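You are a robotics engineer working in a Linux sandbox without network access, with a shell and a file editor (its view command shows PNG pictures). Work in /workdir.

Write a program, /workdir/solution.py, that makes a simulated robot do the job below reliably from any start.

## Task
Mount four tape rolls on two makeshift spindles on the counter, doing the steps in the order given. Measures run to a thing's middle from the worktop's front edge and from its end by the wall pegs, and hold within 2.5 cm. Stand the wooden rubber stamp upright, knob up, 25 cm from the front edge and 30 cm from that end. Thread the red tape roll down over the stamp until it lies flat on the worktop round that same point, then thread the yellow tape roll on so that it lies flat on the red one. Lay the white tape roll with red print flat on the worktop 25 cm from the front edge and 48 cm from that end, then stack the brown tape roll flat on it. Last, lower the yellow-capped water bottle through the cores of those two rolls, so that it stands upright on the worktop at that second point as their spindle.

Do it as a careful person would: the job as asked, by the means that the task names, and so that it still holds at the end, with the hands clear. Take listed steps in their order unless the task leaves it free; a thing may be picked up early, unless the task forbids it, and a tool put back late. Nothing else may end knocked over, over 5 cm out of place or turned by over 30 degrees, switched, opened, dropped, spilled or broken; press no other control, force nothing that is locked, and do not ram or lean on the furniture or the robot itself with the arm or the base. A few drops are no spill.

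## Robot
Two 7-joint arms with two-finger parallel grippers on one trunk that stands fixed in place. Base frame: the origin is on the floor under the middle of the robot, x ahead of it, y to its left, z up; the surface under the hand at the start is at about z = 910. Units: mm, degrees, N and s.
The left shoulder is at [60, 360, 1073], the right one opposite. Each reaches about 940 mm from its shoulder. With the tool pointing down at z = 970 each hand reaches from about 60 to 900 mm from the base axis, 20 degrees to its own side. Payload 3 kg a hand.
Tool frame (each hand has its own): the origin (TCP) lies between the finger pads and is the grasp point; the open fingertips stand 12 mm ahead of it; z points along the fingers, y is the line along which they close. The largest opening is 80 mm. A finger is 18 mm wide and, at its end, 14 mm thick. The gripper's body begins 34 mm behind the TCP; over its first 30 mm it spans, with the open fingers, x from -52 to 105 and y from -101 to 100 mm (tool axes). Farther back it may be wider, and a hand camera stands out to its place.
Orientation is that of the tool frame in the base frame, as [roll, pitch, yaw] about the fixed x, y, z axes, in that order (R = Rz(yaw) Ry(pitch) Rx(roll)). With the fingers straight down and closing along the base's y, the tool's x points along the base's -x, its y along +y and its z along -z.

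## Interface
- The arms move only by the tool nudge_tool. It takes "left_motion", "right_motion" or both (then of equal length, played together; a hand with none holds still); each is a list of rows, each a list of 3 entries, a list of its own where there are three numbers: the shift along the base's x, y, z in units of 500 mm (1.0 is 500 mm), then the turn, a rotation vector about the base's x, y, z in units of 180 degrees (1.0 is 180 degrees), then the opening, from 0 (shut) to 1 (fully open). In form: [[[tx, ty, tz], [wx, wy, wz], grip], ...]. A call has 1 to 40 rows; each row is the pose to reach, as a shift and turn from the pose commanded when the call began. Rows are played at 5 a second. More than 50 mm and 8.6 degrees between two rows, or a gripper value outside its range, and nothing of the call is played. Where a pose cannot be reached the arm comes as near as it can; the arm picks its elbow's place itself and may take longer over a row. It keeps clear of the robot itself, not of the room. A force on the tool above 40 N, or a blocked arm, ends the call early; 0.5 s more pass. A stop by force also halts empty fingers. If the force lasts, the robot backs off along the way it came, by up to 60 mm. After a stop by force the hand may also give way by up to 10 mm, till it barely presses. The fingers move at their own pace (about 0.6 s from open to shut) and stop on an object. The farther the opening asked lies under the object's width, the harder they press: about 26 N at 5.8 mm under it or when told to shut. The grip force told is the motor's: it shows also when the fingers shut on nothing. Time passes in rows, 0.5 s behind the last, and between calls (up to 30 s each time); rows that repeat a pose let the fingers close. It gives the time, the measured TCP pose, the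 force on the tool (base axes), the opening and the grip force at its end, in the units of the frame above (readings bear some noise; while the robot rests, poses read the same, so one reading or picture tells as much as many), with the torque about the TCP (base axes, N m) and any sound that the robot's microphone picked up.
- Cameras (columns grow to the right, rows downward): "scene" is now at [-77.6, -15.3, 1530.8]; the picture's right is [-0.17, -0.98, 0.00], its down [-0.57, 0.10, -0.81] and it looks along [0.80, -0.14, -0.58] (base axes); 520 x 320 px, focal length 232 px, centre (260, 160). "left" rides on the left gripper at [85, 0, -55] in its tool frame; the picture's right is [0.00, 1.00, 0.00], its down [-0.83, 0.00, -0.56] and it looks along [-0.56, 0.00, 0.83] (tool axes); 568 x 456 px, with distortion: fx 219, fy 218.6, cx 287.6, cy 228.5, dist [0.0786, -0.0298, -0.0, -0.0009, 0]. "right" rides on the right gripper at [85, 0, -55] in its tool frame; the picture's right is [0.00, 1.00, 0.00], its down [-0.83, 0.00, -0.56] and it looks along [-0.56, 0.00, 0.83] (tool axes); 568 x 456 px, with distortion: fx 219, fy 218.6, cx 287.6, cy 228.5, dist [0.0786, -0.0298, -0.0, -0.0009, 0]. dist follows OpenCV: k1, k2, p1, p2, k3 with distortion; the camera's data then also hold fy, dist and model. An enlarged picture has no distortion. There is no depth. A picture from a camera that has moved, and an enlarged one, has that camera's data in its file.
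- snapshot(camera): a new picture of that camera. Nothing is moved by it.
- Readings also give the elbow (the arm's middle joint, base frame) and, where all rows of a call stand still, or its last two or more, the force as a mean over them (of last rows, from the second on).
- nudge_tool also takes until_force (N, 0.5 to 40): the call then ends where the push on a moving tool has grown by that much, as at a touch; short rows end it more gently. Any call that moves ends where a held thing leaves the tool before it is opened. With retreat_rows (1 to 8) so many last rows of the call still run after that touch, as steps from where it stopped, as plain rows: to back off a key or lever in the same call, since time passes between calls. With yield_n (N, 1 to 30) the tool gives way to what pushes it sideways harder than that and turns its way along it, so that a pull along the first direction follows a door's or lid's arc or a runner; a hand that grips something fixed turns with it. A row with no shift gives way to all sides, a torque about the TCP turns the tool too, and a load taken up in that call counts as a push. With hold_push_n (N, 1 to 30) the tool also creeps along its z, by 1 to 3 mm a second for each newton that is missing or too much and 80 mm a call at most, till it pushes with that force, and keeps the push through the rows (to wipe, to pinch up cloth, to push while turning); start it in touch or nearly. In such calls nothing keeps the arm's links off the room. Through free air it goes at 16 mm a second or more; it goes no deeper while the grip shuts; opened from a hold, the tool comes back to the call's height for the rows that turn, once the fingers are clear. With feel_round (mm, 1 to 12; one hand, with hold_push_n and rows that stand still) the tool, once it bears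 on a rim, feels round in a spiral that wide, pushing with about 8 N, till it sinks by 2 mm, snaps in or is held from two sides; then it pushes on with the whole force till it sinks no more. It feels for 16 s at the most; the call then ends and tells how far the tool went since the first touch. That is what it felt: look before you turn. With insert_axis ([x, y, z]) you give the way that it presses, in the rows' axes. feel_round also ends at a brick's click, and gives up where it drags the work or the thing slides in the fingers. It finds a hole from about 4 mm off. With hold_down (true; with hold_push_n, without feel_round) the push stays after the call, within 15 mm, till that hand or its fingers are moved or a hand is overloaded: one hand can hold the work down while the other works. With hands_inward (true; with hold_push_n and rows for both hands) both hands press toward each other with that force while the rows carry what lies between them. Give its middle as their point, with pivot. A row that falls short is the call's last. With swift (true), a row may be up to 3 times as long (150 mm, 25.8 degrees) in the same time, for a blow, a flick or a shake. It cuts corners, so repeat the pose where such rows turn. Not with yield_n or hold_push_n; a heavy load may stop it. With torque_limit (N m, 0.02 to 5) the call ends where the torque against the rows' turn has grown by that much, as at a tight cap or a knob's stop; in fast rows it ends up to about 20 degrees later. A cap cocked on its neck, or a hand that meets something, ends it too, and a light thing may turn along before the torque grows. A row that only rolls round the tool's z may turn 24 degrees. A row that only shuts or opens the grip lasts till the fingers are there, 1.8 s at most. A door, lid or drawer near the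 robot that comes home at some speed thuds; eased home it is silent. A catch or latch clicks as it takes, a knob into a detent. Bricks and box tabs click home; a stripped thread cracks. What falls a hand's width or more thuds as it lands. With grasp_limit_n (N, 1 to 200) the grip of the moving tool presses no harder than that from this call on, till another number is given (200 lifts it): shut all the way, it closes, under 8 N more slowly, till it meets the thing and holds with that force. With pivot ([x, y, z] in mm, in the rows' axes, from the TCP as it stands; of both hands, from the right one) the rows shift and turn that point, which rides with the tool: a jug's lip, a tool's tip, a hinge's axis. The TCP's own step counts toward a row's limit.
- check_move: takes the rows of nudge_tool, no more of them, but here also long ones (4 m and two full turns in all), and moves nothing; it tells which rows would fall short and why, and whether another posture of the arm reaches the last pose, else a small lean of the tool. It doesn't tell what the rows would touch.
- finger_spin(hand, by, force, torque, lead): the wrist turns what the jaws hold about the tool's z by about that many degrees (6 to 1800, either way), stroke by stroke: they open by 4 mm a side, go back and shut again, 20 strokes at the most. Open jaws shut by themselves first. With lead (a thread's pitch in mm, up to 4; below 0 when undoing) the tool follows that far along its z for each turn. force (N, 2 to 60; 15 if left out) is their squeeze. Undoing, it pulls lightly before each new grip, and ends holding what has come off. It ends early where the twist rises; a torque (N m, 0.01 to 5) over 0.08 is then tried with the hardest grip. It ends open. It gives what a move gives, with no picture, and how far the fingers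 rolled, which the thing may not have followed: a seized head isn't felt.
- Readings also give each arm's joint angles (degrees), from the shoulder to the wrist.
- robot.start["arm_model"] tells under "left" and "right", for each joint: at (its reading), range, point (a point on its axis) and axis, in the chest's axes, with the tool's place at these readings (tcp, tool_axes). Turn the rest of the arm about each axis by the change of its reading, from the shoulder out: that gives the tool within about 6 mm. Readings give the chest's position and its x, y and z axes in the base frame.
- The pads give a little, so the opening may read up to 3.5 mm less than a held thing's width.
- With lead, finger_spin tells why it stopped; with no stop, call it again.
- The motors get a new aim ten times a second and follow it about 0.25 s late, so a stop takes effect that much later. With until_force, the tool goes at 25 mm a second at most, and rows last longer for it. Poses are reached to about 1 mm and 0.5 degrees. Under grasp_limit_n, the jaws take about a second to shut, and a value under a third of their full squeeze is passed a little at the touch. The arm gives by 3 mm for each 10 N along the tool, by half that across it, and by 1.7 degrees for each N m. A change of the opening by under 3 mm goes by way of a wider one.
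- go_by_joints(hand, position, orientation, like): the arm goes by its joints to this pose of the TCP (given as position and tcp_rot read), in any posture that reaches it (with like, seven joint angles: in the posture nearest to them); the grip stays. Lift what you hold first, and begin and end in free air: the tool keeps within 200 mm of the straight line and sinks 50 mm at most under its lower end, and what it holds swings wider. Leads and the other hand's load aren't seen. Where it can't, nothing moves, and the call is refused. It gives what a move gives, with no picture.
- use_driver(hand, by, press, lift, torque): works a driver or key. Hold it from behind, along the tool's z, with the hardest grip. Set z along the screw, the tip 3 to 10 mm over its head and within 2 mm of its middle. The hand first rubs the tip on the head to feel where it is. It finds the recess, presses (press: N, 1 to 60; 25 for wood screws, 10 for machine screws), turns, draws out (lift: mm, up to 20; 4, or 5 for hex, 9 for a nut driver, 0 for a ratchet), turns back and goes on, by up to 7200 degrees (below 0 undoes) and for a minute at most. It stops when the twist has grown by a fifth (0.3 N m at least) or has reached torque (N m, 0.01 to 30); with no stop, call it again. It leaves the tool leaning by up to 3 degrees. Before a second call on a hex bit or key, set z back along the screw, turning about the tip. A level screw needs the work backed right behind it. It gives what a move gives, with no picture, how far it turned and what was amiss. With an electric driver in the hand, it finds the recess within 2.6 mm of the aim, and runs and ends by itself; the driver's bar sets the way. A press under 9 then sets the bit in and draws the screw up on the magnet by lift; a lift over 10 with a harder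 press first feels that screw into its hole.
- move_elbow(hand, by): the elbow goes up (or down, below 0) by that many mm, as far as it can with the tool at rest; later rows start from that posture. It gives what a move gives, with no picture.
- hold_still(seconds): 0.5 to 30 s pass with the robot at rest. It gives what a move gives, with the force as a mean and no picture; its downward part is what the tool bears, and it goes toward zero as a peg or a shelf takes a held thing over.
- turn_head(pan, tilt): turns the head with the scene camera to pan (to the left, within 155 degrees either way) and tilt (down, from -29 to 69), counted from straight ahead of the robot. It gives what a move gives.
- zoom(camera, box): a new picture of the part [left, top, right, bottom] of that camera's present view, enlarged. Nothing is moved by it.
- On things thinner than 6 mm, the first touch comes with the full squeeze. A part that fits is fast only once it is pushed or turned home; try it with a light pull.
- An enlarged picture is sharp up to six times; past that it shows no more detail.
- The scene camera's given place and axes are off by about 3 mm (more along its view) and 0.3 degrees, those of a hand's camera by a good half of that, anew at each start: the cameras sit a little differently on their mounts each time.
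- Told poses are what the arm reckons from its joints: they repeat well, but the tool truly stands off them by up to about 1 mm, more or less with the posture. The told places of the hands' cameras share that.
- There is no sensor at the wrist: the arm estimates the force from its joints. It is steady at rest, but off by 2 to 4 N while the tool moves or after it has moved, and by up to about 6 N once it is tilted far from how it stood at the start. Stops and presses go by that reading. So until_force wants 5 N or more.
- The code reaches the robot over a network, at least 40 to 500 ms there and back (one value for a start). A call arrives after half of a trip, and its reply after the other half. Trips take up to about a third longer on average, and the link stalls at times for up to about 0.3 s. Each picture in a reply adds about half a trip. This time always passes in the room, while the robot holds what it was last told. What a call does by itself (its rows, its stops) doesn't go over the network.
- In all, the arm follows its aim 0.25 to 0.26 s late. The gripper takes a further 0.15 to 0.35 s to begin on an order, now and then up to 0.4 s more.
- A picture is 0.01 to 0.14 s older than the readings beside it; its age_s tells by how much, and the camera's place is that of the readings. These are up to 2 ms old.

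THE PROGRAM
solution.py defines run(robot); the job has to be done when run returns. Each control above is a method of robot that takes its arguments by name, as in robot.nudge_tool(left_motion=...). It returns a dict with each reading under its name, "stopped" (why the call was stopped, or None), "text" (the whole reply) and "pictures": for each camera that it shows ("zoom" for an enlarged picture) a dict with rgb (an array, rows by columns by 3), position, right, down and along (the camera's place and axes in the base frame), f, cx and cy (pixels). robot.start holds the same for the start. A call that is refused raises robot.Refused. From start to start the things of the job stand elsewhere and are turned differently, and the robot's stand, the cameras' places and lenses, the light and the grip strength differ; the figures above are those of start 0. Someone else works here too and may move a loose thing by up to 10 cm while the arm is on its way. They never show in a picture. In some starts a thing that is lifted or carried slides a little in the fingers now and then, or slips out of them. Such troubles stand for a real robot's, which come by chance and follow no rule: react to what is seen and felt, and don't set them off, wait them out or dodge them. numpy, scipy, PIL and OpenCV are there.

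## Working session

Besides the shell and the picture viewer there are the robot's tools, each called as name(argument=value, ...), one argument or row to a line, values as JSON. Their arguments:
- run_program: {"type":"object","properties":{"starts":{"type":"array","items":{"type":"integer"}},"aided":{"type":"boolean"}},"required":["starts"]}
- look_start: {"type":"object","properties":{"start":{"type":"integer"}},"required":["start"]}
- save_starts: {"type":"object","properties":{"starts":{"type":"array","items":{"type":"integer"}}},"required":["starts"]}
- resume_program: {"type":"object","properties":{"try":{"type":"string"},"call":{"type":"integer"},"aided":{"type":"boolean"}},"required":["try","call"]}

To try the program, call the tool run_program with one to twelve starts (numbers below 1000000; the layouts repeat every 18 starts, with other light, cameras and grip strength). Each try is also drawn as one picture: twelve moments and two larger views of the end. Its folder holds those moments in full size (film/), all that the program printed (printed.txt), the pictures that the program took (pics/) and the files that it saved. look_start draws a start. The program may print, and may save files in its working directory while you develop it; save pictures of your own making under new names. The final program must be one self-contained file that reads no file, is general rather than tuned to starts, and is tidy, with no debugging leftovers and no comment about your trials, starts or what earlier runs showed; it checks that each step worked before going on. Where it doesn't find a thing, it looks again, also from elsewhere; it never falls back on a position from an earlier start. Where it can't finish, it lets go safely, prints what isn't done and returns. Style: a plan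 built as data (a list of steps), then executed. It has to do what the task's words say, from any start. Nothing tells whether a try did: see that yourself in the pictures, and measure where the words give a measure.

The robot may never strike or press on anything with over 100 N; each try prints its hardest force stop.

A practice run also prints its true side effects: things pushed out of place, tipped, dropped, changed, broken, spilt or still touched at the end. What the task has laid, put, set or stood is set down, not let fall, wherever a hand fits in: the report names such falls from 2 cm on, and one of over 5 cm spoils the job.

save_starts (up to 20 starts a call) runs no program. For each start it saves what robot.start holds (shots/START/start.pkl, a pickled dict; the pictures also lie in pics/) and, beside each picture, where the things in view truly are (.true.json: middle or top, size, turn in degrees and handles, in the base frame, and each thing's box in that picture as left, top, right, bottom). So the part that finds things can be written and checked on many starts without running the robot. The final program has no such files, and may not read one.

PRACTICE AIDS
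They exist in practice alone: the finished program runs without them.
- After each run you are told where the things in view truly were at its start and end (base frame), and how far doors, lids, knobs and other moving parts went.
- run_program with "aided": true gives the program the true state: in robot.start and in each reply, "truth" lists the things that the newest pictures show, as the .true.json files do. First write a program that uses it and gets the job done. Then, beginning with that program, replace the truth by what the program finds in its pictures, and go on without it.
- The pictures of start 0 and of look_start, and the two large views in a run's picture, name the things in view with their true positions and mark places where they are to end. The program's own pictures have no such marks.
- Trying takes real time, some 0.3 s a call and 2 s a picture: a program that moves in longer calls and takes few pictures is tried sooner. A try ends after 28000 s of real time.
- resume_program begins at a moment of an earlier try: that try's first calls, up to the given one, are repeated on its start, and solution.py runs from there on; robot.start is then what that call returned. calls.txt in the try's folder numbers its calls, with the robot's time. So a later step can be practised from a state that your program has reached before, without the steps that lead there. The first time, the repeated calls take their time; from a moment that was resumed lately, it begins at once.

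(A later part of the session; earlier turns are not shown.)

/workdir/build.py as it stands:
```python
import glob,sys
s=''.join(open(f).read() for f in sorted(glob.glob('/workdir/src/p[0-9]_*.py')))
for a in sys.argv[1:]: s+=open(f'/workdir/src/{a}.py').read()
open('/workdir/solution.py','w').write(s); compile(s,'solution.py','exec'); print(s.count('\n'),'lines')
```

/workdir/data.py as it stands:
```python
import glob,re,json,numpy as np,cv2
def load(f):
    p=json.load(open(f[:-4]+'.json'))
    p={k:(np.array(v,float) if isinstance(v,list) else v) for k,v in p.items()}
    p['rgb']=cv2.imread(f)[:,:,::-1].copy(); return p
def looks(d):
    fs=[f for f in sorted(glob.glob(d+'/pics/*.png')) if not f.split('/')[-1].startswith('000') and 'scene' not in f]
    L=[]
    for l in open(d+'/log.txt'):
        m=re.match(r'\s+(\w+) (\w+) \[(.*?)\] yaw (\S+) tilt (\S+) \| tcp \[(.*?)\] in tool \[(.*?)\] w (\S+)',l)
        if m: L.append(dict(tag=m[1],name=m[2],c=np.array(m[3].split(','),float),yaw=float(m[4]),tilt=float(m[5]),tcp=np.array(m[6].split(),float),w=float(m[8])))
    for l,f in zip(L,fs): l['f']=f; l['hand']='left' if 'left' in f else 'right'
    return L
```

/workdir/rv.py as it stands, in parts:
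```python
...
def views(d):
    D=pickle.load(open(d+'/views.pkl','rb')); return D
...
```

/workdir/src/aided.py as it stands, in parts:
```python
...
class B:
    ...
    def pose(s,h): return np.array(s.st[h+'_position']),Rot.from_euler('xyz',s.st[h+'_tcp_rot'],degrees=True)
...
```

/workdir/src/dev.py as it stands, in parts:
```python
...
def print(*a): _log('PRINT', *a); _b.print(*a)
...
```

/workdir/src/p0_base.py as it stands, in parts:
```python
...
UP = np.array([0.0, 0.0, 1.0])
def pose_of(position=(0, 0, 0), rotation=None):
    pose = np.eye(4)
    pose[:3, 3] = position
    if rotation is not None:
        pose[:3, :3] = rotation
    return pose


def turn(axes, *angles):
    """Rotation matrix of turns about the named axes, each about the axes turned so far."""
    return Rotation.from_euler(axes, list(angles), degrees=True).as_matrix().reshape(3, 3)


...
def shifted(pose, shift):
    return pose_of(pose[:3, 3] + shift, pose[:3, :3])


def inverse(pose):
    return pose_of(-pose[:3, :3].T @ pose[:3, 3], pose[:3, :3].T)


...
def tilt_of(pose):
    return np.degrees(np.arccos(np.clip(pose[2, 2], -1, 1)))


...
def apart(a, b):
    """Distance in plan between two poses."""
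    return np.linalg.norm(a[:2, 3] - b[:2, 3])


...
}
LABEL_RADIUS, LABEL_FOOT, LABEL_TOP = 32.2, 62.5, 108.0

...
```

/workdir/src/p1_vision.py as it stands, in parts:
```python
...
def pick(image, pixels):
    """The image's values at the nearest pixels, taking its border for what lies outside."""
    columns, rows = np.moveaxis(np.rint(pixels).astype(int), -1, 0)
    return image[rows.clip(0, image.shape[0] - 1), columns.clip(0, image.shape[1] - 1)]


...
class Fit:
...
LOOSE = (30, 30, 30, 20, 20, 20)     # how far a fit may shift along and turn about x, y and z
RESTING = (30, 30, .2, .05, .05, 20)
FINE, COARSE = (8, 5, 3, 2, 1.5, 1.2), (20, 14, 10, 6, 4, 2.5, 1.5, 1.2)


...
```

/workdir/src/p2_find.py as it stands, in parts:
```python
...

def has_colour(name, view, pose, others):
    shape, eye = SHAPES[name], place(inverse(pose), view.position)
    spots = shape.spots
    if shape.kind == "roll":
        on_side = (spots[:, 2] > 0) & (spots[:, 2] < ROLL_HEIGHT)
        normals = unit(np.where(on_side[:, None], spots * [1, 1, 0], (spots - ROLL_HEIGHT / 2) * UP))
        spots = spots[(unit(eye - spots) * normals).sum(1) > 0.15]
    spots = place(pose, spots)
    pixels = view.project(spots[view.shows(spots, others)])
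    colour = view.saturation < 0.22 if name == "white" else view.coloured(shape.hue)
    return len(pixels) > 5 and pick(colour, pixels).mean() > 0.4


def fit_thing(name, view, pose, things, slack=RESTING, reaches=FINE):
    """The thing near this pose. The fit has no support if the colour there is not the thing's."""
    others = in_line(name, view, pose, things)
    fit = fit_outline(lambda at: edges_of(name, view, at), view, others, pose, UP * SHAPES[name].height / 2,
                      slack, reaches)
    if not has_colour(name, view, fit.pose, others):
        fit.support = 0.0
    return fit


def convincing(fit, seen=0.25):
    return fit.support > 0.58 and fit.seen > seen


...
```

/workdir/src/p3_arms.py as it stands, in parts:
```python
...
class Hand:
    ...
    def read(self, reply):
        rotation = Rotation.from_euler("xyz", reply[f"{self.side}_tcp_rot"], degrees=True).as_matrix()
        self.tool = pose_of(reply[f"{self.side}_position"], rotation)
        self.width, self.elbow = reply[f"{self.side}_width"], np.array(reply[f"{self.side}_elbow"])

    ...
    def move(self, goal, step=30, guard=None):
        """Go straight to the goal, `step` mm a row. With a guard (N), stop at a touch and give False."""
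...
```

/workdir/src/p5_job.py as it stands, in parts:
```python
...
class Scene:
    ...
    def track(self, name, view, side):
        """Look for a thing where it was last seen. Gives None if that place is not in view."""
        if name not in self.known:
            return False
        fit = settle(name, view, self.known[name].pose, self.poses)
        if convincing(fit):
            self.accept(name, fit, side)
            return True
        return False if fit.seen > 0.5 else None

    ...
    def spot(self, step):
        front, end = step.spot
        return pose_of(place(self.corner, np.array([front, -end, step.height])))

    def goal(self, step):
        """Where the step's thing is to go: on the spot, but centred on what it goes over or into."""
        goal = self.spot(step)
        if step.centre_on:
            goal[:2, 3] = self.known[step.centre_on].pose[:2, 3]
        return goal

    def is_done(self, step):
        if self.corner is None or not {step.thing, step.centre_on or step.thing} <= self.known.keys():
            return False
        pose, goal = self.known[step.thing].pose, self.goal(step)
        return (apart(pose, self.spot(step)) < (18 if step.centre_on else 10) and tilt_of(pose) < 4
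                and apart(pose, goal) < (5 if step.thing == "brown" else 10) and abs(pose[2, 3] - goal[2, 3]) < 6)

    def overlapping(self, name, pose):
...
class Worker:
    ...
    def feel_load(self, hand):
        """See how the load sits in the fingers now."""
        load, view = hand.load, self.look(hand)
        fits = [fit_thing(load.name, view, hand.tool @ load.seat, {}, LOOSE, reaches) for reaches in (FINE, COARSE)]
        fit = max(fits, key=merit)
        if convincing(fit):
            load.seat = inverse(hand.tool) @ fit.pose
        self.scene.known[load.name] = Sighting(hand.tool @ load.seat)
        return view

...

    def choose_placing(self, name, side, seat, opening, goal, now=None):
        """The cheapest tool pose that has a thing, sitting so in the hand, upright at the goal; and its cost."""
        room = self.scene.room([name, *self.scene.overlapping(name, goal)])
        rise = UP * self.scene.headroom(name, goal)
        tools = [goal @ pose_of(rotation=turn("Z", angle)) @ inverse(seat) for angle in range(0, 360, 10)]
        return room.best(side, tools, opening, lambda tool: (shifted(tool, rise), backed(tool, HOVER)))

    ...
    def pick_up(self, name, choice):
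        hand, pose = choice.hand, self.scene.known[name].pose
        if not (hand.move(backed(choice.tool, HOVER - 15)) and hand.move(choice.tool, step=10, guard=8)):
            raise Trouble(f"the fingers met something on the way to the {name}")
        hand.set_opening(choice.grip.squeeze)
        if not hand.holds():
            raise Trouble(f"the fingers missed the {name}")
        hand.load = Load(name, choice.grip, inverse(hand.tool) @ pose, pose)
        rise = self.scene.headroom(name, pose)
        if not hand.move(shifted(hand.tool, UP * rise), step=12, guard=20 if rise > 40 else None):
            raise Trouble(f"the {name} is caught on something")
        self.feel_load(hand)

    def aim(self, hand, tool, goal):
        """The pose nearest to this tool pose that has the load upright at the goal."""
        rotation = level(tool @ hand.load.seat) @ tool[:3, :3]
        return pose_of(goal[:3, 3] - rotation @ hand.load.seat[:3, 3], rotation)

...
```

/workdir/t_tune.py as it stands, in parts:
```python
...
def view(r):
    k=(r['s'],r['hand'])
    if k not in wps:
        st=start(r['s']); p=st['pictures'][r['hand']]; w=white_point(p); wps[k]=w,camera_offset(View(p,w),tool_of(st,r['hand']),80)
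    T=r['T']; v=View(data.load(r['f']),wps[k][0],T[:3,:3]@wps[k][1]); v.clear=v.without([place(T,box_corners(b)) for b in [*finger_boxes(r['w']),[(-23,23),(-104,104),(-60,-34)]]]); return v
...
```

```bash
cd /workdir && cat src/dev.py lib.py rv.py; ls runs
```

```text
# ======================= DEV PATCH (not in the final program) =======================
import time as _time, pickle as _pickle, builtins as _b, traceback as _tb
np.set_printoptions(precision=1, suppress=True, linewidth=200)
_LOG = open('log.txt', 'w'); _S = dict(n=0, t=0, truth=[], views=[])
def _log(*a): _LOG.write('%3d %6.1f ' % (_S['n'], _S['t']) + ' '.join(str(x) for x in a) + '\n'); _LOG.flush()
def print(*a): _log('PRINT', *a); _b.print(*a)
def _p(T): return '%s t%.1f' % (T[:3, 3], tilt_of(T))
def _true(name, pose):
    key = {'roll': 'tape roll', 'stamp': 'rubber stamp', 'bottle': 'water bottle'}[SHAPES[name].kind]
    m = place(pose, UP * {'roll': 25, 'stamp': 39, 'bottle': 106}[SHAPES[name].kind])
    c = [t for t in _S['truth'] if t['name'] == key]
    if not c: return ''
    t = min(c, key=lambda t: np.linalg.norm(m - t['centre']))
    return 'ERR %s truetilt %s' % (m - t['centre'], t['tilt'])
class _R:
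    def __init__(s, r): s._r = r; s.start = r.start; s.Refused = r.Refused
    def __getattr__(s, k):
        def f(**a):
            _S['n'] += 1
            r = getattr(s._r, k)(**a)
            _S['t'] = r.get('time', _S['t']); _S['truth'] = r.get('truth', _S['truth'])
            if k == 'nudge_tool':
                h = 'left' if 'left_motion' in a else 'right'
                ex = [l for l in r['text'].split('\n') if not l.startswith(('time', 'left', 'right', 'chest', 'head', 'stopped'))]
                T = pose_of(r[h + '_position'], Rotation.from_euler('xyz', r[h + '_tcp_rot'], degrees=True).as_matrix())
                _log('   mv', h[0], len(a[h + '_motion']), T[:3, 3], 'yaw %.0f lean %.0f q7 %.0f/%.0f rch %.0f' % (yaw_of(h, T), 180 - tilt_of(T), r[h + '_joint angles'][6], last_joint(h, T), spare_reach(h, T)), 'w', r[h + '_width'], 'gf', r[h + '_gripper_force'], 'F', r[h + '_wrist_force'], 'g%s' % a.get('until_force', ''), ('STOP ' + str(r['stopped'])[:90]) if r['stopped'] else '', ' | '.join(ex)[:200])
            return r
        return f
def _wrap(cls, name, before=None, after=None):
    old = getattr(cls, name)
    def new(self, *a, **k):
        if before: before(self, *a, **k)
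        t = _time.process_time(); r = old(self, *a, **k)
        if after: after(self, r, _time.process_time() - t, *a, **k)
        return r
    setattr(cls, name, new)
def _look(self, v, dt, other):
    _log('   look', self.side)
    _S['views'].append(dict(n=_S['n'], side=self.side, white=self.white, shift=self.tool[:3, :3] @ self.camera_offset, tool=self.tool, width=self.width, clear=np.packbits(v.clear > 0), poses=_S['w'].scene.poses, truth=_S['truth']))
_wrap(Hand, 'look', after=_look)
def _acc(self, r, dt, name, fit, side):
    took = self.known[name].pose is fit.pose
    if took or fit.grain < 1.2: _log('      saw' if took else '      (saw)', name, _p(fit.pose), 'sup %.2f seen %.2f gr %.1f' % (fit.support, fit.seen, fit.grain), _true(name, fit.pose))
_wrap(Scene, 'accept', after=_acc)
_wrap(Scene, 'track', after=lambda s, r, dt, n, v, side: r is False and n in s.known and _log('      MISSED', n, settle(n, v, s.known[n].pose, s.poses).support))
_wrap(Scene, 'find', after=lambda s, r, dt, n, v: _log('      find', n, r, 'cpu %.1f' % dt))
_wrap(Worker, 'survey', before=lambda s: _log('SURVEY'), after=lambda s, r, dt: _log('  corner', _p(s.scene.corner), 'yaw %.1f' % np.degrees(s.scene.corner[1, 0]), 'clutter', len(s.scene.clutter), 'cpu %.1f' % dt) or _S.setdefault('clutter', s.scene.clutter))
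_wrap(Worker, 'carry_out', before=lambda s, st: _log('STEP', st.thing))
_wrap(Worker, 'choose_grip', after=lambda s, c, dt, *a: _log('  grip', a[0], c.hand.side, c.grip.at, c.grip.lean, 'cost %.1f cpu %.1f' % (c.cost, dt)))
_wrap(Room, 'route', after=lambda s, r, dt, h, g: (len(r) > 1 or dt > 1) and _log('  route', len(r), 'cpu %.1f' % dt))
_wrap(Worker, 'feel_load', after=lambda s, v, dt, h: _log('      held', h.load.name, 'tcp in thing', inverse(h.load.seat)[:3, 3], _p(h.tool @ h.load.seat), 'sup %.2f' % fit_thing(h.load.name, v, h.tool @ h.load.seat, {}, LOOSE).support, _true(h.load.name, h.tool @ h.load.seat)))
for _n in ('inspect', 'clear_away', 'put_aside', 'free_hands', 'lower', 'let_go', 'pick_up'):
    _wrap(Worker, _n, before=lambda s, *a, _n=_n: _log(' ' + _n, *[x for x in a if isinstance(x, str)]))
_wrap(Worker, '__init__', before=lambda s, r: _S.update(w=s))
_run = run
def run(robot):
    try: _run(_R(robot))
    except Exception:
        _log('CRASH', _tb.format_exc()); raise
    finally:
        sc = _S['w'].scene
        _log('END', {n: _p(p) for n, p in sc.poses.items()}, 'cpu %.0f' % _time.process_time())
        _pickle.dump(dict(views=_S['views'], clutter=_S.get('clutter'), corner=sc.corner), open('views.pkl', 'wb'))
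import glob,pickle,json,numpy as np,cv2,sys,time
exec(''.join(open(f).read() for f in sorted(glob.glob('/workdir/src/p[0-9]_*.py'))),globals())
np.set_printoptions(precision=2,suppress=True,linewidth=200)
def tool_of(r,h): return pose_of(r[h+'_position'],Rotation.from_euler('xyz',r[h+'_tcp_rot'],degrees=True).as_matrix())
def start(s): return pickle.load(open(f'/workdir/shots/{s}/start.pkl','rb'))
def sview(s,h):
    st=start(s); p=st['pictures'][h]; wp=white_point(p)
    if h=='scene': return View(p,wp)
    T=tool_of(st,h); o=camera_offset(View(p,wp),T,st[h+'_width']); v=View(p,wp,T[:3,:3]@o); v.clear=v.without([place(T,box_corners(b)) for b in [*finger_boxes(80),[(-23,23),(-104,104),(-60,-34)]]]); return v
def truth(s):
    T={}
    for c in('scene','left','right'):
        th=json.load(open(f'/workdir/shots/{s}/pics/000_{c}.true.json'))['things']
        r=[t for t in th if t['name']=='tape roll']
        if len(r)==4:
            for n,t in zip(['red','yellow','white','brown'],r): T[n]=pose_of(t['centre'][:2]+[910])
        for t in th:
            if t['name']=='rubber stamp': T['stamp']=pose_of(t['centre'][:2]+[910],turn('Z',t['yaw']))
            if t['name']=='water bottle' and t['centre'][2]<1100: T['bottle']=pose_of(t['centre'][:2]+[910])
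            if 'worktop' in t['name']: T['corner']=np.array([t['top'][0]-308,t['top'][1]+1100])
    return T
def draw(view,items,sc=2,crop=None):
    im=np.clip(view.rgb*140,0,255).astype(np.uint8)[:,:,::-1]; im=cv2.resize(im,None,fx=sc,fy=sc,interpolation=cv2.INTER_CUBIC); U=[]
    for n,p in items:
        e=edges_of(n,view,p); P=place(p,e[:,:3]); ok=view.shows(P); uv=(view.project(P)+.5)*sc-.5; U.append(uv)
        for u,o in zip(uv,ok): cv2.circle(im,(int(round(u[0])),int(round(u[1]))),1 if sc>1 else 0,(0,255,0) if o else (255,0,0),-1)
    if crop:
        U=np.vstack(U); c=(U.max(0)+U.min(0))/2; im=cv2.getRectSubPix(im,crop,tuple(map(float,c.round()+.5)))
    return im
def grid(ims,n,f='pics/o.png'):
    ims=list(ims)
    while len(ims)%n: ims.append(ims[0]*0)
    cv2.imwrite(f,np.vstack([np.hstack(ims[i:i+n]) for i in range(0,len(ims),n)]))
from lib import *
import data
def views(d):
    D=pickle.load(open(d+'/views.pkl','rb')); return D
def getview(d,n):
    V=views(d)['views']; i=[v['n'] for v in V].index(n); r=V[i]
    fs=[f for f in sorted(glob.glob(d+'/pics/*.png'),key=lambda f:int(f.split('/')[-1].split('_')[0])) if '/000_' not in f]
    f=fs[i+len(fs)-len(V)] if len(fs)>=len(V) else fs[i]
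    v=View(data.load(f),r['white'],r['shift']); v.clear=np.unpackbits(r['clear'])[:v.clear.size].reshape(v.clear.shape); return v,r
def cmap(d):
    D=views(d); im=np.zeros((850,1350,3),np.uint8)
    for p in D['clutter'][np.argsort(D['clutter'][:,2])]:
        u,w=int(600-p[1]),int(1200-p[0]); cv2.rectangle(im,(u-6,w-6),(u+6,w+6),cv2.applyColorMap(np.uint8([[(p[2]-910)*1.5]]),cv2.COLORMAP_JET)[0,0].tolist(),-1)
    for n,p in D['views'][5]['poses'].items(): cv2.circle(im,(int(600-p[1,3]),int(1200-p[0,3])),int(SHAPES[n].radius),(255,255,255),2)
    return cv2.resize(im,None,fx=.5,fy=.5,interpolation=cv2.INTER_AREA)
if __name__=='__main__':
    d=sys.argv[1]; ims=[]
    for n in map(int,sys.argv[2:]):
        v,r=getview(d,n); im=draw(v,list(r['poses'].items()),1); im[v.clear==0]=(im[v.clear==0]*.75).astype(np.uint8); cv2.putText(im,str(n),(5,20),0,.6,(0,255,255),2); ims.append(im)
    grid(ims,min(3,len(ims)))
002_start1
003_start0
004_start0
005_start0
006_start0
007_start0
007_start1
007_start2
007_start3
007_start4
007_start5
008_start10
008_start11
008_start12
008_start13
008_start6
008_start7
008_start8
008_start9
009_start11
009_start9
011_start0
```

```bash
cd /workdir && sed -n 1,400p runs/011_start0/log.txt | cut -c1-210 | grep -v "(saw)" | awk 'NR>=15 && NR<=110'
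```

```text
 11   16.3       saw yellow [769.1 249.2 909.8] t0.0 sup 0.94 seen 1.00 gr 1.6 ERR [-0.9  0.2 -0.2] truetilt 0
 11   16.3       find yellow True cpu 0.3
 11   16.3       saw brown [ 770.2 -277.3  909.7] t0.0 sup 0.92 seen 1.00 gr 1.6 ERR [ 0.2  0.7 -0.3] truetilt 0
 11   16.3       find brown True cpu 0.3
 11   16.3       saw white [ 568.6 -217.7  909.7] t0.0 sup 1.00 seen 1.00 gr 1.5 ERR [-1.4  0.3 -0.3] truetilt 0
 11   16.3       find white True cpu 0.8
 11   16.3       saw stamp [740.4 122.3 909.9] t0.0 sup 1.00 seen 1.00 gr 1.8 ERR [-1.6  1.3 -0.1] truetilt 0
 11   16.3       find stamp True cpu 0.7
 11   16.3       saw bottle [ 832.  -154.5  909.9] t0.0 sup 0.75 seen 1.00 gr 1.9 ERR [ 2.   1.5 -0.1] truetilt 0
 11   16.3       find bottle True cpu 0.1
 11   16.3   corner [476.9 348.6 910. ] t0.0 yaw 0.0 clutter 6959 cpu 3.2
 11   16.3 STEP stamp
 11   16.3   grip stamp left (0, 0, 50) 10 cost 24.3 cpu 0.4
 11   16.3   grip stamp left (0, 0, 50) 10 cost 24.3 cpu 0.4
 12   23.9    mv l 14 [ 729.7  128.2 1029. ] yaw -30 lean 10 q7 -11/-11 rch 109 w 60.2 gf 0.1 F [0.1, 1.9, -0.4] g  
 13   23.9    look left
 13   23.9       saw stamp [740.9 120.6 910.1] t0.0 sup 0.77 seen 1.00 gr 0.7 ERR [-1.1 -0.4  0.1] truetilt 0
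 13   23.9       saw yellow [770.  248.8 909.8] t0.0 sup 0.94 seen 0.69 gr 0.6 ERR [-0.  -0.2 -0.2] truetilt 0
 13   23.9       MISSED brown 0.5728643216080402
 13   23.9       find brown False cpu 0.5
 13   23.9  pick_up stamp
 14   26.0    mv l 2 [ 732.5  125.2 1014.1] yaw -30 lean 10 q7 -12/-11 rch 109 w 60.2 gf 0.0 F [-0.4, 2.3, -0.1] g  
 15   29.1    mv l 7 [741.5 120.7 959.8] yaw -30 lean 10 q7 -11/-11 rch 107 w 60.2 gf 0.1 F [-0.4, 2.0, 0.3] g8  
 16   31.0    mv l 3 [741.6 120.8 960. ] yaw -30 lean 10 q7 -11/-11 rch 107 w 28.5 gf 10.1 F [-0.6, 1.5, -0.2] g  
 17   32.5    mv l 4 [741.4 120.8 992.4] yaw -30 lean 10 q7 -11/-11 rch 102 w 28.2 gf 10.2 F [0.0, 0.9, -0.8] g  
 18   32.5    look left
 18   32.5       held stamp tcp in thing [ 3.3  1.4 54.6] [745.2 115.3 938.1] t8.6 sup 0.66 ERR [-1.8 -2.7 -4.3] truetilt 0
 19   34.6    mv l 5 [730.3  49.4 996.4] yaw -39 lean 1 q7 -13/-14 rch 54 w 28.2 gf 10.7 F [-0.5, 2.8, 0.1] g  
 20   34.6    look left
 20   34.6       held stamp tcp in thing [ 3.9  1.8 55.9] [727.8  47.9 940.4] t1.7 sup 0.66 ERR [-3.3 -2.9 -5.6] truetilt 9
 21   34.6    look right
 21   34.6       saw brown [ 771.2 -275.9  909.6] t0.0 sup 0.80 seen 1.00 gr 2.1 ERR [ 1.2  2.1 -0.4] truetilt 0
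 21   34.6       saw white [ 568.9 -217.8  909.5] t0.0 sup 0.82 seen 1.00 gr 1.8 ERR [-1.   0.2 -0.5] truetilt 0
 21   34.6       MISSED bottle 0.0
 21   34.6       find bottle False cpu 0.0
 21   34.6  lower
 22   36.5    mv l 2 [730.6  49.5 997.8] yaw -39 lean 1 q7 -13/-14 rch 46 w 28.2 gf 9.9 F [-1.1, 1.1, -0.9] g  
 23   38.2    mv l 4 [731.1  49.8 975.7] yaw -39 lean 0 q7 -13/-14 rch 52 w 28.2 gf 9.8 F [-0.1, 0.3, 0.2] g7  
 24   38.2    look left
 24   38.2       held stamp tcp in thing [ 3.5  1.7 55.5] [727.   48.7 920.3] t0.4 sup 0.62 ERR [-2.7 -2.4 -5.7] truetilt 10
 25   40.3    mv l 5 [731.   49.9 964.7] yaw -39 lean 0 q7 -13/-14 rch 55 w 28.2 gf 10.3 F [0.2, 1.6, 0.2] g6  
 25   40.3  let_go
 26   42.0    mv l 3 [731.   50.  964.6] yaw -40 lean 0 q7 -13/-15 rch 55 w 60.2 gf 0.0 F [0.3, 1.8, 0.6] g  
 27   43.9    mv l 6 [ 730.8   50.1 1034.4] yaw -40 lean 0 q7 -13/-15 rch 42 w 60.2 gf 0.1 F [0.0, 1.8, -1.2] g  
 28   43.9    look left
 28   43.9       saw stamp [732.1  51.4 910.1] t0.0 sup 0.76 seen 1.00 gr 0.8 ERR [-0.9 -0.7  0.1] truetilt 0
 28   43.9       saw brown [ 769.2 -279.7  909.5] t0.0 sup 0.84 seen 0.43 gr 1.1 ERR [-0.8 -1.7 -0.5] truetilt 0
 28   43.9 STEP red
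 28   43.9   grip red left (0, -43.7, 48) 0 cost 18.5 cpu 0.2
 28   43.9   grip red left (0, -43.7, 48) 0 cost 18.5 cpu 0.2
 29   47.2    mv l 9 [ 581.6  205.2 1028.2] yaw -26 lean 0 q7 -10/-10 rch 230 w 34.2 gf 0.0 F [0.3, 1.1, -1.0] g  
 30   47.2    look left
 30   47.2       saw red [600.5 244.  909.7] t0.0 sup 0.98 seen 1.00 gr 0.7 ERR [-0.5  0.  -0.3] truetilt 0
 30   47.2  pick_up red
 31   48.7    mv l 2 [ 580.2  204.7 1012.4] yaw -26 lean 0 q7 -10/-10 rch 233 w 34.2 gf 0.0 F [0.7, 2.1, 1.2] g  
 32   51.8    mv l 7 [581.4 205.5 957.7] yaw -26 lean 0 q7 -10/-10 rch 248 w 34.2 gf 0.1 F [-1.0, 1.1, 1.8] g8  
 33   53.5    mv l 3 [581.5 205.4 957.5] yaw -27 lean 0 q7 -10/-10 rch 248 w 13.4 gf 26.2 F [-0.5, 0.7, 1.5] g  
 34   55.0    mv l 4 [581.6 205.3 990.2] yaw -27 lean 0 q7 -10/-10 rch 240 w 13.4 gf 26.2 F [-0.8, 2.2, -1.7] g  
 35   55.0    look left
 35   55.0       held red tcp in thing [-15.8 -40.2  47.3] [601.  244.3 943.2] t0.5 sup 0.91 ERR [-0.2 -0.8  0.2] truetilt 0
 35   55.0   route 2 cpu 0.1
 36   57.7    mv l 8 [ 660.9   83.9 1048.4] yaw -37 lean 0 q7 -10/-12 rch 111 w 13.4 gf 25.7 F [-0.2, 2.8, -2.2] g  
 37   59.4    mv l 5 [ 703.    19.1 1048.6] yaw -42 lean 0 q7 -12/-14 rch 46 w 13.4 gf 26.3 F [-0.2, 2.4, -0.4] g  
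 38   59.4    look left
 38   59.4       held red tcp in thing [-15.3 -39.8  47. ] [ 730.9   51.2 1001.5] t0.3 sup 0.98 ERR [-1.  -0.8  0.5] truetilt 1
 38   59.4       saw brown [ 768.9 -278.3  909.9] t0.0 sup 0.81 seen 0.73 gr 1.2 ERR [-1.1 -0.3 -0.1] truetilt 0
 39   59.4    look right
 39   59.4       saw white [ 569.  -217.6  909.4] t0.0 sup 0.81 seen 1.00 gr 1.8 ERR [-1.   0.4 -0.6] truetilt 0
 39   59.4       MISSED bottle 0.0
 39   59.4       find bottle False cpu 0.0
 39   59.4  lower
 40   61.5    mv l 2 [ 704.2   19.5 1048.4] yaw -42 lean 0 q7 -12/-14 rch 47 w 13.4 gf 25.7 F [-0.9, 0.9, -0.7] g  
 41   65.7    mv l 10 [704.1  19.1 967.6] yaw -42 lean 0 q7 -11/-14 rch 63 w 13.4 gf 26.1 F [-0.5, 1.5, 0.1] g7  
 42   66.8    mv l 2 [701.8  17.1 967. ] yaw -42 lean 0 q7 -12/-14 rch 64 w 13.4 gf 26.1 F [-0.2, 1.7, -1.9] g  
 43   68.8    mv l 8 [702.   16.9 957.6] yaw -42 lean 0 q7 -12/-14 rch 66 w 13.4 gf 26.3 F [0.6, 2.3, 0.7] g6 STOP stopped in row 7 (left hand): the force on the tool changed by as much as was asked; the c 
 44   68.8    look left
 44   68.8       held red tcp in thing [-16.2 -40.2  47.6] [730.9  49.3 910.1] t0.3 sup 0.84 ERR [-0.2 -0.6  0.1] truetilt 0
 44   68.8  let_go
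 45   70.8    mv l 3 [701.9  16.9 957.6] yaw -42 lean 0 q7 -12/-14 rch 66 w 19.5 gf 0.1 F [0.3, 2.6, 1.0] g  
 46   72.7    mv l 6 [ 702.1   17.1 1027.5] yaw -42 lean 0 q7 -12/-14 rch 53 w 19.5 gf 0.0 F [-0.7, 1.8, -0.4] g  
 47   72.7    look left
 47   72.7       saw red [731.8  50.4 910.1] t0.0 sup 0.98 seen 0.99 gr 0.7 ERR [-0.3 -0.6  0.1] truetilt 0
 47   72.7       saw brown [ 769.6 -280.2  909.7] t0.0 sup 0.78 seen 0.51 gr 1.0 ERR [-0.4 -2.2 -0.3] truetilt 0
 47   72.7       saw stamp [733.3  56.2 910.1] t0.0 sup 0.97 seen 0.70 gr 0.6 ERR [-0.7  0.2  0.1] truetilt 0
 47   72.7 STEP stamp
 47   72.7  clear_away red
 47   72.7   grip red left (0, -43.7, 48) 0 cost 24.6 cpu 0.3
 48   74.6    mv l 2 [ 702.2   17.  1027.5] yaw -41 lean 0 q7 -12/-13 rch 53 w 33.6 gf 0.0 F [-0.6, 1.9, -1.0] g  
 49   74.6    look left
 49   74.6       saw red [731.7  50.3 910.1] t0.1 sup 0.98 seen 0.96 gr 0.7 ERR [-0.3 -0.7  0.1] truetilt 0
 49   74.6       saw brown [ 769.6 -279.6  909.6] t0.0 sup 0.84 seen 0.44 gr 1.1 ERR [-0.4 -1.7 -0.4] truetilt 0
 49   74.6       saw stamp [733.3  56.2 910.1] t0.0 sup 0.97 seen 0.70 gr 0.6 ERR [-0.7  0.2  0.1] truetilt 0
 49   74.6  pick_up red
 50   76.1    mv l 2 [ 703.2   17.7 1013.6] yaw -41 lean 0 q7 -12/-13 rch 55 w 33.6 gf 0.1 F [-0.3, 1.7, 0.1] g  
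 51   79.2    mv l 7 [703.2  17.2 958. ] yaw -41 lean 0 q7 -11/-13 rch 65 w 33.3 gf 0.1 F [-0.6, 1.3, 1.8] g8  
 52   80.9    mv l 3 [703.1  17.2 957.6] yaw -41 lean 0 q7 -11/-13 rch 66 w 13.4 gf 25.8 F [-0.1, 2.4, 0.1] g  
```

```bash
cd /workdir && grep -n "STEP" runs/011_start0/log.txt; awk '/STEP bottle/{f=1} f' runs/011_start0/log.txt | cut -c1-220 | grep -v "(saw)" | head -75
```

```text
26: 11   16.3 STEP stamp
62: 28   43.9 STEP red
101: 47   72.7 STEP stamp
135: 64   98.4 STEP red
177: 83  125.6 STEP yellow
217:101  150.7 STEP white
253:122  182.8 STEP brown
288:140  208.3 STEP bottle
140  208.3 STEP bottle
140  208.3   grip bottle right (0, 0, 203) 50 cost 26.7 cpu 0.2
140  208.3   grip bottle right (0, 0, 203) 50 cost 26.7 cpu 0.2
141  212.4    mv r 12 [ 782.2 -175.  1157.4] yaw 23 lean 50 q7 -22/-11 rch 160 w 70.4 gf 0.1 F [-1.7, 1.8, 2.4] g  
142  212.4    look right
142  212.4       saw bottle [ 830.6 -156.4  909.7] t0.0 sup 0.78 seen 0.81 gr 0.6 ERR [ 0.6 -0.4 -0.3] truetilt 0
142  212.4  pick_up bottle
143  213.9    mv r 2 [ 791.4 -172.2 1148. ] yaw 23 lean 50 q7 -20/-11 rch 154 w 70.4 gf 0.0 F [-2.6, 1.9, 1.7] g  
144  217.0    mv r 7 [ 830.6 -156.9 1112.5] yaw 23 lean 50 q7 -18/-11 rch 120 w 70.4 gf 0.0 F [-1.4, 0.0, 0.5] g8  
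145  218.9    mv r 3 [ 830.5 -157.  1112.4] yaw 22 lean 50 q7 -18/-11 rch 121 w 30.7 gf 26.8 F [-2.0, 0.8, 0.9] g  
146  220.4    mv r 4 [ 830.4 -156.5 1144.9] yaw 23 lean 50 q7 -17/-11 rch 114 w 30.7 gf 26.3 F [-2.9, 0.9, -3.5] g  
147  220.4    look right
147  220.4       held bottle tcp in thing [ -0.6  -1.9 201.5] [ 824.2 -157.4  943.5] t2.3 sup 0.79 ERR [-1.7 -0.3  0.4] truetilt 1
147  220.4   route 2 cpu 0.1
148  222.7    mv r 6 [ 830.5 -157.2 1256. ] yaw 23 lean 50 q7 -13/-9 rch 79 w 30.7 gf 25.9 F [-1.7, 1.5, -3.4] g  
149  224.6    mv r 6 [ 724.5 -131.9 1224.8] yaw 28 lean 52 q7 -27/-11 rch 183 w 30.4 gf 26.2 F [-1.7, 1.3, -3.1] g  
150  224.6    look right
150  224.6       held bottle tcp in thing [ -0.4  -1.7 201.4] [ 724.7 -130.4 1023.4] t0.4 sup 0.79 ERR [-1.7 -0.6  0.4] truetilt 2
150  224.6       saw yellow [726.   50.8 959.3] t0.1 sup 0.97 seen 0.61 gr 0.9 ERR [-2.  -2.2 -0.7] truetilt 0
151  224.6    look left
151  224.6  lower
152  226.5    mv r 2 [ 725.  -132.7 1224.4] yaw 28 lean 52 q7 -27/-11 rch 184 w 30.4 gf 25.6 F [-2.2, 0.9, -3.0] g  
153  228.6    mv r 12 [ 724.7 -133.9 1207. ] yaw 28 lean 52 q7 -29/-12 rch 191 w 30.4 gf 26.0 F [-2.9, 0.1, -1.4] g7 STOP stopped in row 5 (right hand): the force on the tool changed by as much as was asked; the  
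154  228.6    look right
154  228.6       held bottle tcp in thing [ -0.2  -1.8 201.4] [ 725.9 -129.9 1005.6] t0.7 sup 0.79 ERR [-1.1 -1.3  0.6] truetilt 2
155  230.2    mv r 3 [ 725.  -131.7 1224.6] yaw 28 lean 52 q7 -27/-11 rch 183 w 30.4 gf 26.0 F [-2.0, 1.7, -2.9] g  
156  230.2    look right
156  230.2       held bottle tcp in thing [ -0.2  -1.9 201. ] [ 726.  -126.3 1023.6] t1.1 sup 0.79 ERR [-0.9 -1.4  0.6] truetilt 3
157  231.9    mv r 3 [ 725.2 -132.5 1225.1] yaw 33 lean 52 q7 -40/-18 rch 180 w 30.4 gf 26.4 F [-2.6, 1.1, -4.3] g  
158  231.9    look right
158  231.9       held bottle tcp in thing [ -0.1  -1.3 200.8] [ 725.4 -129.1 1024.4] t0.7 sup 0.80 ERR [-1.3 -1.3  0.4] truetilt 2
158  231.9       saw yellow [726.8  51.4 959.1] t0.1 sup 0.98 seen 0.80 gr 0.9 ERR [-1.2 -1.6 -0.9] truetilt 0
159  231.9    look left
159  231.9  lower
160  233.8    mv r 2 [ 725.5 -132.3 1224.3] yaw 33 lean 52 q7 -40/-19 rch 180 w 30.4 gf 26.0 F [-2.0, 0.9, -3.7] g  
161  238.9    mv r 12 [ 725.5 -132.9 1121.5] yaw 33 lean 52 q7 -57/-21 rch 212 w 30.4 gf 25.6 F [-3.4, 0.1, -3.8] g7  
162  240.9    mv r 8 [ 724.9 -132.3 1112.8] yaw 33 lean 52 q7 -61/-22 rch 215 w 30.4 gf 26.1 F [-3.5, 0.2, -2.9] g6 STOP stopped in row 6 (right hand): the force on the tool changed by as much as was asked; the  
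163  240.9    look right
163  240.9       held bottle tcp in thing [ -0.3  -1.9 201. ] [ 726.2 -132.5  911.8] t0.5 sup 0.77 ERR [-0.8 -0.6  0.8] truetilt 2
163  240.9  let_go
164  242.9    mv r 3 [ 725.1 -132.4 1112.8] yaw 33 lean 52 q7 -60/-21 rch 214 w 69.4 gf 0.1 F [-3.1, 0.5, 0.0] g  
165  244.9    mv r 6 [ 679.2 -162.  1156.1] yaw 33 lean 52 q7 -63/-21 rch 253 w 69.4 gf 0.1 F [-3.0, 0.3, 0.1] g  
166  244.9    look right
166  244.9       saw bottle [ 730.3 -128.5  909.7] t0.0 sup 0.79 seen 0.74 gr 0.7 ERR [ 0.3  0.5 -0.3] truetilt 0
166  244.9       saw yellow [727.7  53.2 958.8] t0.1 sup 0.87 seen 1.00 gr 1.2 ERR [-0.3  0.2 -1.2] truetilt 0
166  244.9       saw brown [ 724.9 -132.5  959.7] t0.0 sup 0.93 seen 0.54 gr 0.6 ERR [-1.1 -1.5 -0.3] truetilt 0
166  244.9 SURVEY
167  248.4    mv l 12 [ 610.2  189.7 1189.8] yaw -0 lean 20 q7 17/20 rch 57 w 80.0 gf 0.0 F [-1.3, 3.0, -1.3] g  
168  248.4    look left
169  251.9    mv r 12 [ 498.9 -420.1 1199.7] yaw 35 lean 0 q7 -48/-43 rch 227 w 69.4 gf 0.1 F [0.8, -0.1, -0.4] g  
170  253.6    mv r 3 [ 499.  -419.9 1199.6] yaw 35 lean 0 q7 -48/-43 rch 227 w 79.4 gf 0.1 F [0.4, -0.4, -0.5] g  
171  256.8    mv l 12 [ 499.7  370.9 1199.6] yaw -35 lean 0 q7 -35/-37 rch 227 w 80.0 gf 0.1 F [0.3, 1.0, -0.4] g  
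172  256.8    look left
173  259.9    mv r 10 [ 540.1 -169.3 1230.4] yaw 0 lean 5 q7 14/21 rch 167 w 79.4 gf 0.0 F [-0.5, 0.8, 0.3] g  
174  259.9    look right
175  262.8    mv r 9 [ 640.2 -380.9 1189.7] yaw -0 lean 5 q7 1/-2 rch 106 w 79.4 gf 0.0 F [0.5, 0.6, 0.0] g  
176  262.8    look right
177  265.6    mv r 9 [ 500.1 -419.8 1199.7] yaw 35 lean 0 q7 -50/-43 rch 225 w 79.4 gf 0.0 F [-0.2, -0.7, 0.5] g  
178  265.6    look right
178  265.6   corner [476.9 348.6 910. ] t0.0 yaw 0.0 clutter 6939 cpu 1.3
178  265.6 PRINT All steps are done.
178  265.6 END {'red': '[727.7  52.4 909.8] t0.0', 'yellow': '[727.7  53.2 958.8] t0.1', 'brown': '[ 724.9 -132.5  959.7] t0.0', 'white': '[ 726.6 -131.   909.8] t0.0', 'stamp': '[730.6  57.6 910.1] t0.0', 'bottle': '[ 7
```

```bash
cd /workdir && python3 rv.py runs/011_start0 18 24 142 150 151 163 && cat t_tune.py | head -40 && cat data.py
```

```text
from lib import *
import data
rows=pickle.load(open('fitrows.pkl','rb'))
H={'stamp':39,'bottle':106}
wps={}
def view(r):
    k=(r['s'],r['hand'])
    if k not in wps:
        st=start(r['s']); p=st['pictures'][r['hand']]; w=white_point(p); wps[k]=w,camera_offset(View(p,w),tool_of(st,r['hand']),80)
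    T=r['T']; v=View(data.load(r['f']),wps[k][0],T[:3,:3]@wps[k][1]); v.clear=v.without([place(T,box_corners(b)) for b in [*finger_boxes(r['w']),[(-23,23),(-104,104),(-60,-34)]]]); return v
def true(r): return pose_of(r['c']-UP*H.get(r['name'],25),turn('Z',r['yaw']))
import glob,re,json,numpy as np,cv2
def load(f):
    p=json.load(open(f[:-4]+'.json'))
    p={k:(np.array(v,float) if isinstance(v,list) else v) for k,v in p.items()}
    p['rgb']=cv2.imread(f)[:,:,::-1].copy(); return p
def looks(d):
    fs=[f for f in sorted(glob.glob(d+'/pics/*.png')) if not f.split('/')[-1].startswith('000') and 'scene' not in f]
    L=[]
    for l in open(d+'/log.txt'):
        m=re.match(r'\s+(\w+) (\w+) \[(.*?)\] yaw (\S+) tilt (\S+) \| tcp \[(.*?)\] in tool \[(.*?)\] w (\S+)',l)
        if m: L.append(dict(tag=m[1],name=m[2],c=np.array(m[3].split(','),float),yaw=float(m[4]),tilt=float(m[5]),tcp=np.array(m[6].split(),float),w=float(m[8])))
    for l,f in zip(L,fs): l['f']=f; l['hand']='left' if 'left' in f else 'right'
    return L
```

View /workdir/pics/o.png

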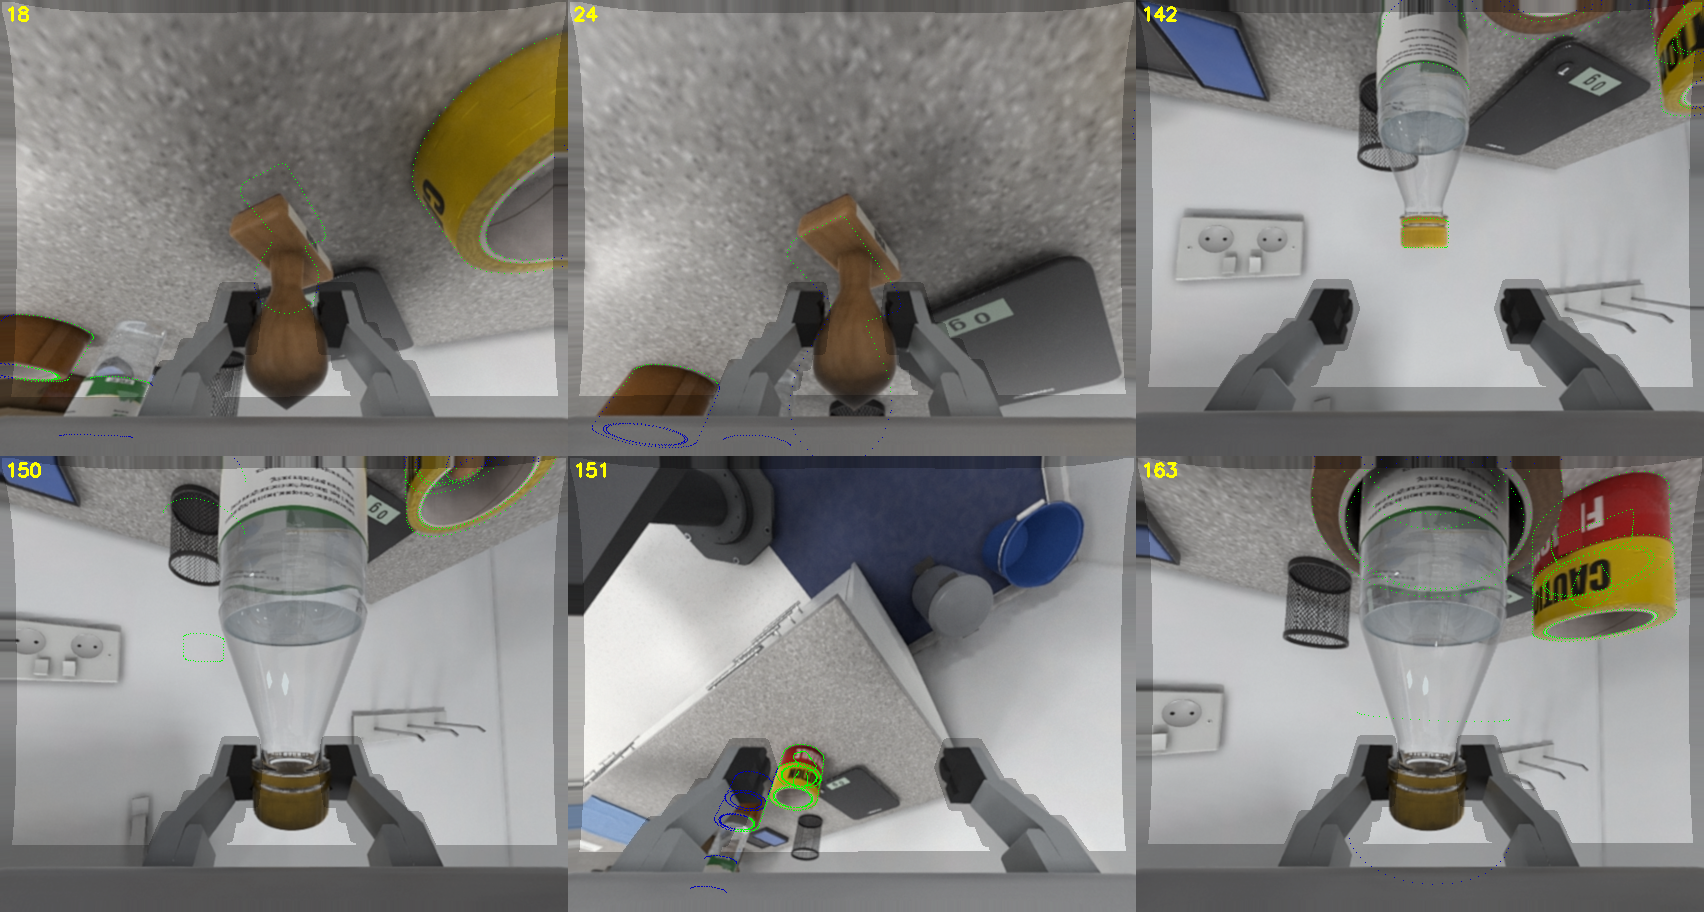

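```bash
cd /workdir && python3 - <<'E'
import re
def sub(f,a,b,n=1):
    s=open(f).read(); assert s.count(a)>=1,(f,a); open(f,'w').write(s.replace(a,b,n))
sub('src/p0_base.py','32.2, 62.5, 108.0','32.0, 66.5, 108.6')
sub('src/p1_vision.py','''RESTING = (30, 30, .2, .05, .05, 20)
''','''RESTING = (30, 30, .2, .05, .05, 20)
FIXED = (.05,) * 6
''')
sub('src/p2_find.py','''def has_colour(name, view, pose, others):
''','''def has_colour(name, view, pose, others):
    """Whether the thing's colour shows at this pose; None if no coloured part would be in view."""
''')
sub('src/p2_find.py','''    return len(pixels) > 5 and pick(colour, pixels).mean() > 0.4
''','''    return pick(colour, pixels).mean() > 0.4 if len(pixels) > 5 else None
''')
sub('src/p2_find.py','''    if not has_colour(name, view, fit.pose, others):
        fit.support = 0.0
    return fit
''','''    coloured = has_colour(name, view, fit.pose, others)
    return fit if coloured else Fit(fit.pose, seen=0.0 if coloured is None else fit.seen)
''')
sub('src/p5_job.py','return False if fit.seen > 0.5 else None','return False if fit.seen > 0.5 and fit.support < 0.42 else None')
sub('src/p5_job.py','''        return (apart(pose, self.spot(step)) < (18 if step.centre_on else 10) and tilt_of(pose) < 4
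                and apart(pose, goal) < (5 if step.thing == "brown" else 10) and abs(pose[2, 3] - goal[2, 3]) < 6)
''','''        return (apart(pose, self.spot(step)) < 17 and tilt_of(pose) < 4 and abs(pose[2, 3] - goal[2, 3]) < 6
                and apart(pose, goal) < {"stamp": 17, "white": 17, "brown": 5}.get(step.thing, 11))
''')
sub('src/p5_job.py','''        fits = [fit_thing(load.name, view, hand.tool @ load.seat, {}, LOOSE, reaches) for reaches in (FINE, COARSE)]
        fit = max(fits, key=merit)
        if convincing(fit):
            load.seat = inverse(hand.tool) @ fit.pose
''','''        as_before = fit_thing(load.name, view, hand.tool @ load.seat, {}, FIXED)
        swings = (0,) if as_before.support > 0.5 else (0, -20, 20, -40, 40)
        fit = max((fit_thing(load.name, view, hand.tool @ pose_of(rotation=turn("Y", swing)) @ load.seat, {}, LOOSE, reaches)
                   for swing, reaches in product(swings, (FINE, COARSE))), key=merit)
        doubt = 0.15 if load.name == "stamp" else -0.05  # the stamp's shaded knob and white label mislead a free fit
        if convincing(fit) and fit.support > as_before.support + doubt:
            load.seat = inverse(hand.tool) @ fit.pose
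''')
sub('src/p5_job.py','''                self.feel_load(hand)
                hand.move(shifted(self.aim(hand, tool, goal), -1.5 * UP), step=3, guard=6)
''','''                hand.move(shifted(tool, -3 * UP), step=3, guard=6)
''')
sub('src/p5_job.py','goal, now=None):','goal):')
sub('src/dev.py',''''sup %.2f' % fit_thing(h.load.name, v, h.tool @ h.load.seat, {}, LOOSE).support''',''''sup %.2f' % fit_thing(h.load.name, v, h.tool @ h.load.seat, {}, FIXED).support''')
sub('src/dev.py','''poses=_S['w'].scene.poses, truth''','''load=self.load and (self.load.name, self.load.seat), poses=_S['w'].scene.poses, truth''')
E
python3 build.py dev; python3 - <<'E'
import pickle
D=pickle.load(open('/workdir/runs/011_start0/views.pkl','rb'))
v=[v for v in D['views'] if v['n']==150][0]
for t in v['truth']:
    if t['name'] in('lid','water bottle'): print(t)
E
```

```text
1393 lines
{'name': 'water bottle', 'centre': [727.0, -130.0, 1129.0], 'size': [64.0, 64.0, 213.0], 'yaw': -175.0, 'tilt': 2, 'foot_top_z': [1021.0, 1237.0]}
{'name': 'lid', 'centre': [724.0, -132.0, 1232.0], 'size': [32.0, 32.0, 13.0], 'yaw': -175.0, 'tilt': 2, 'foot_top_z': [1225.0, 1240.0]}
```

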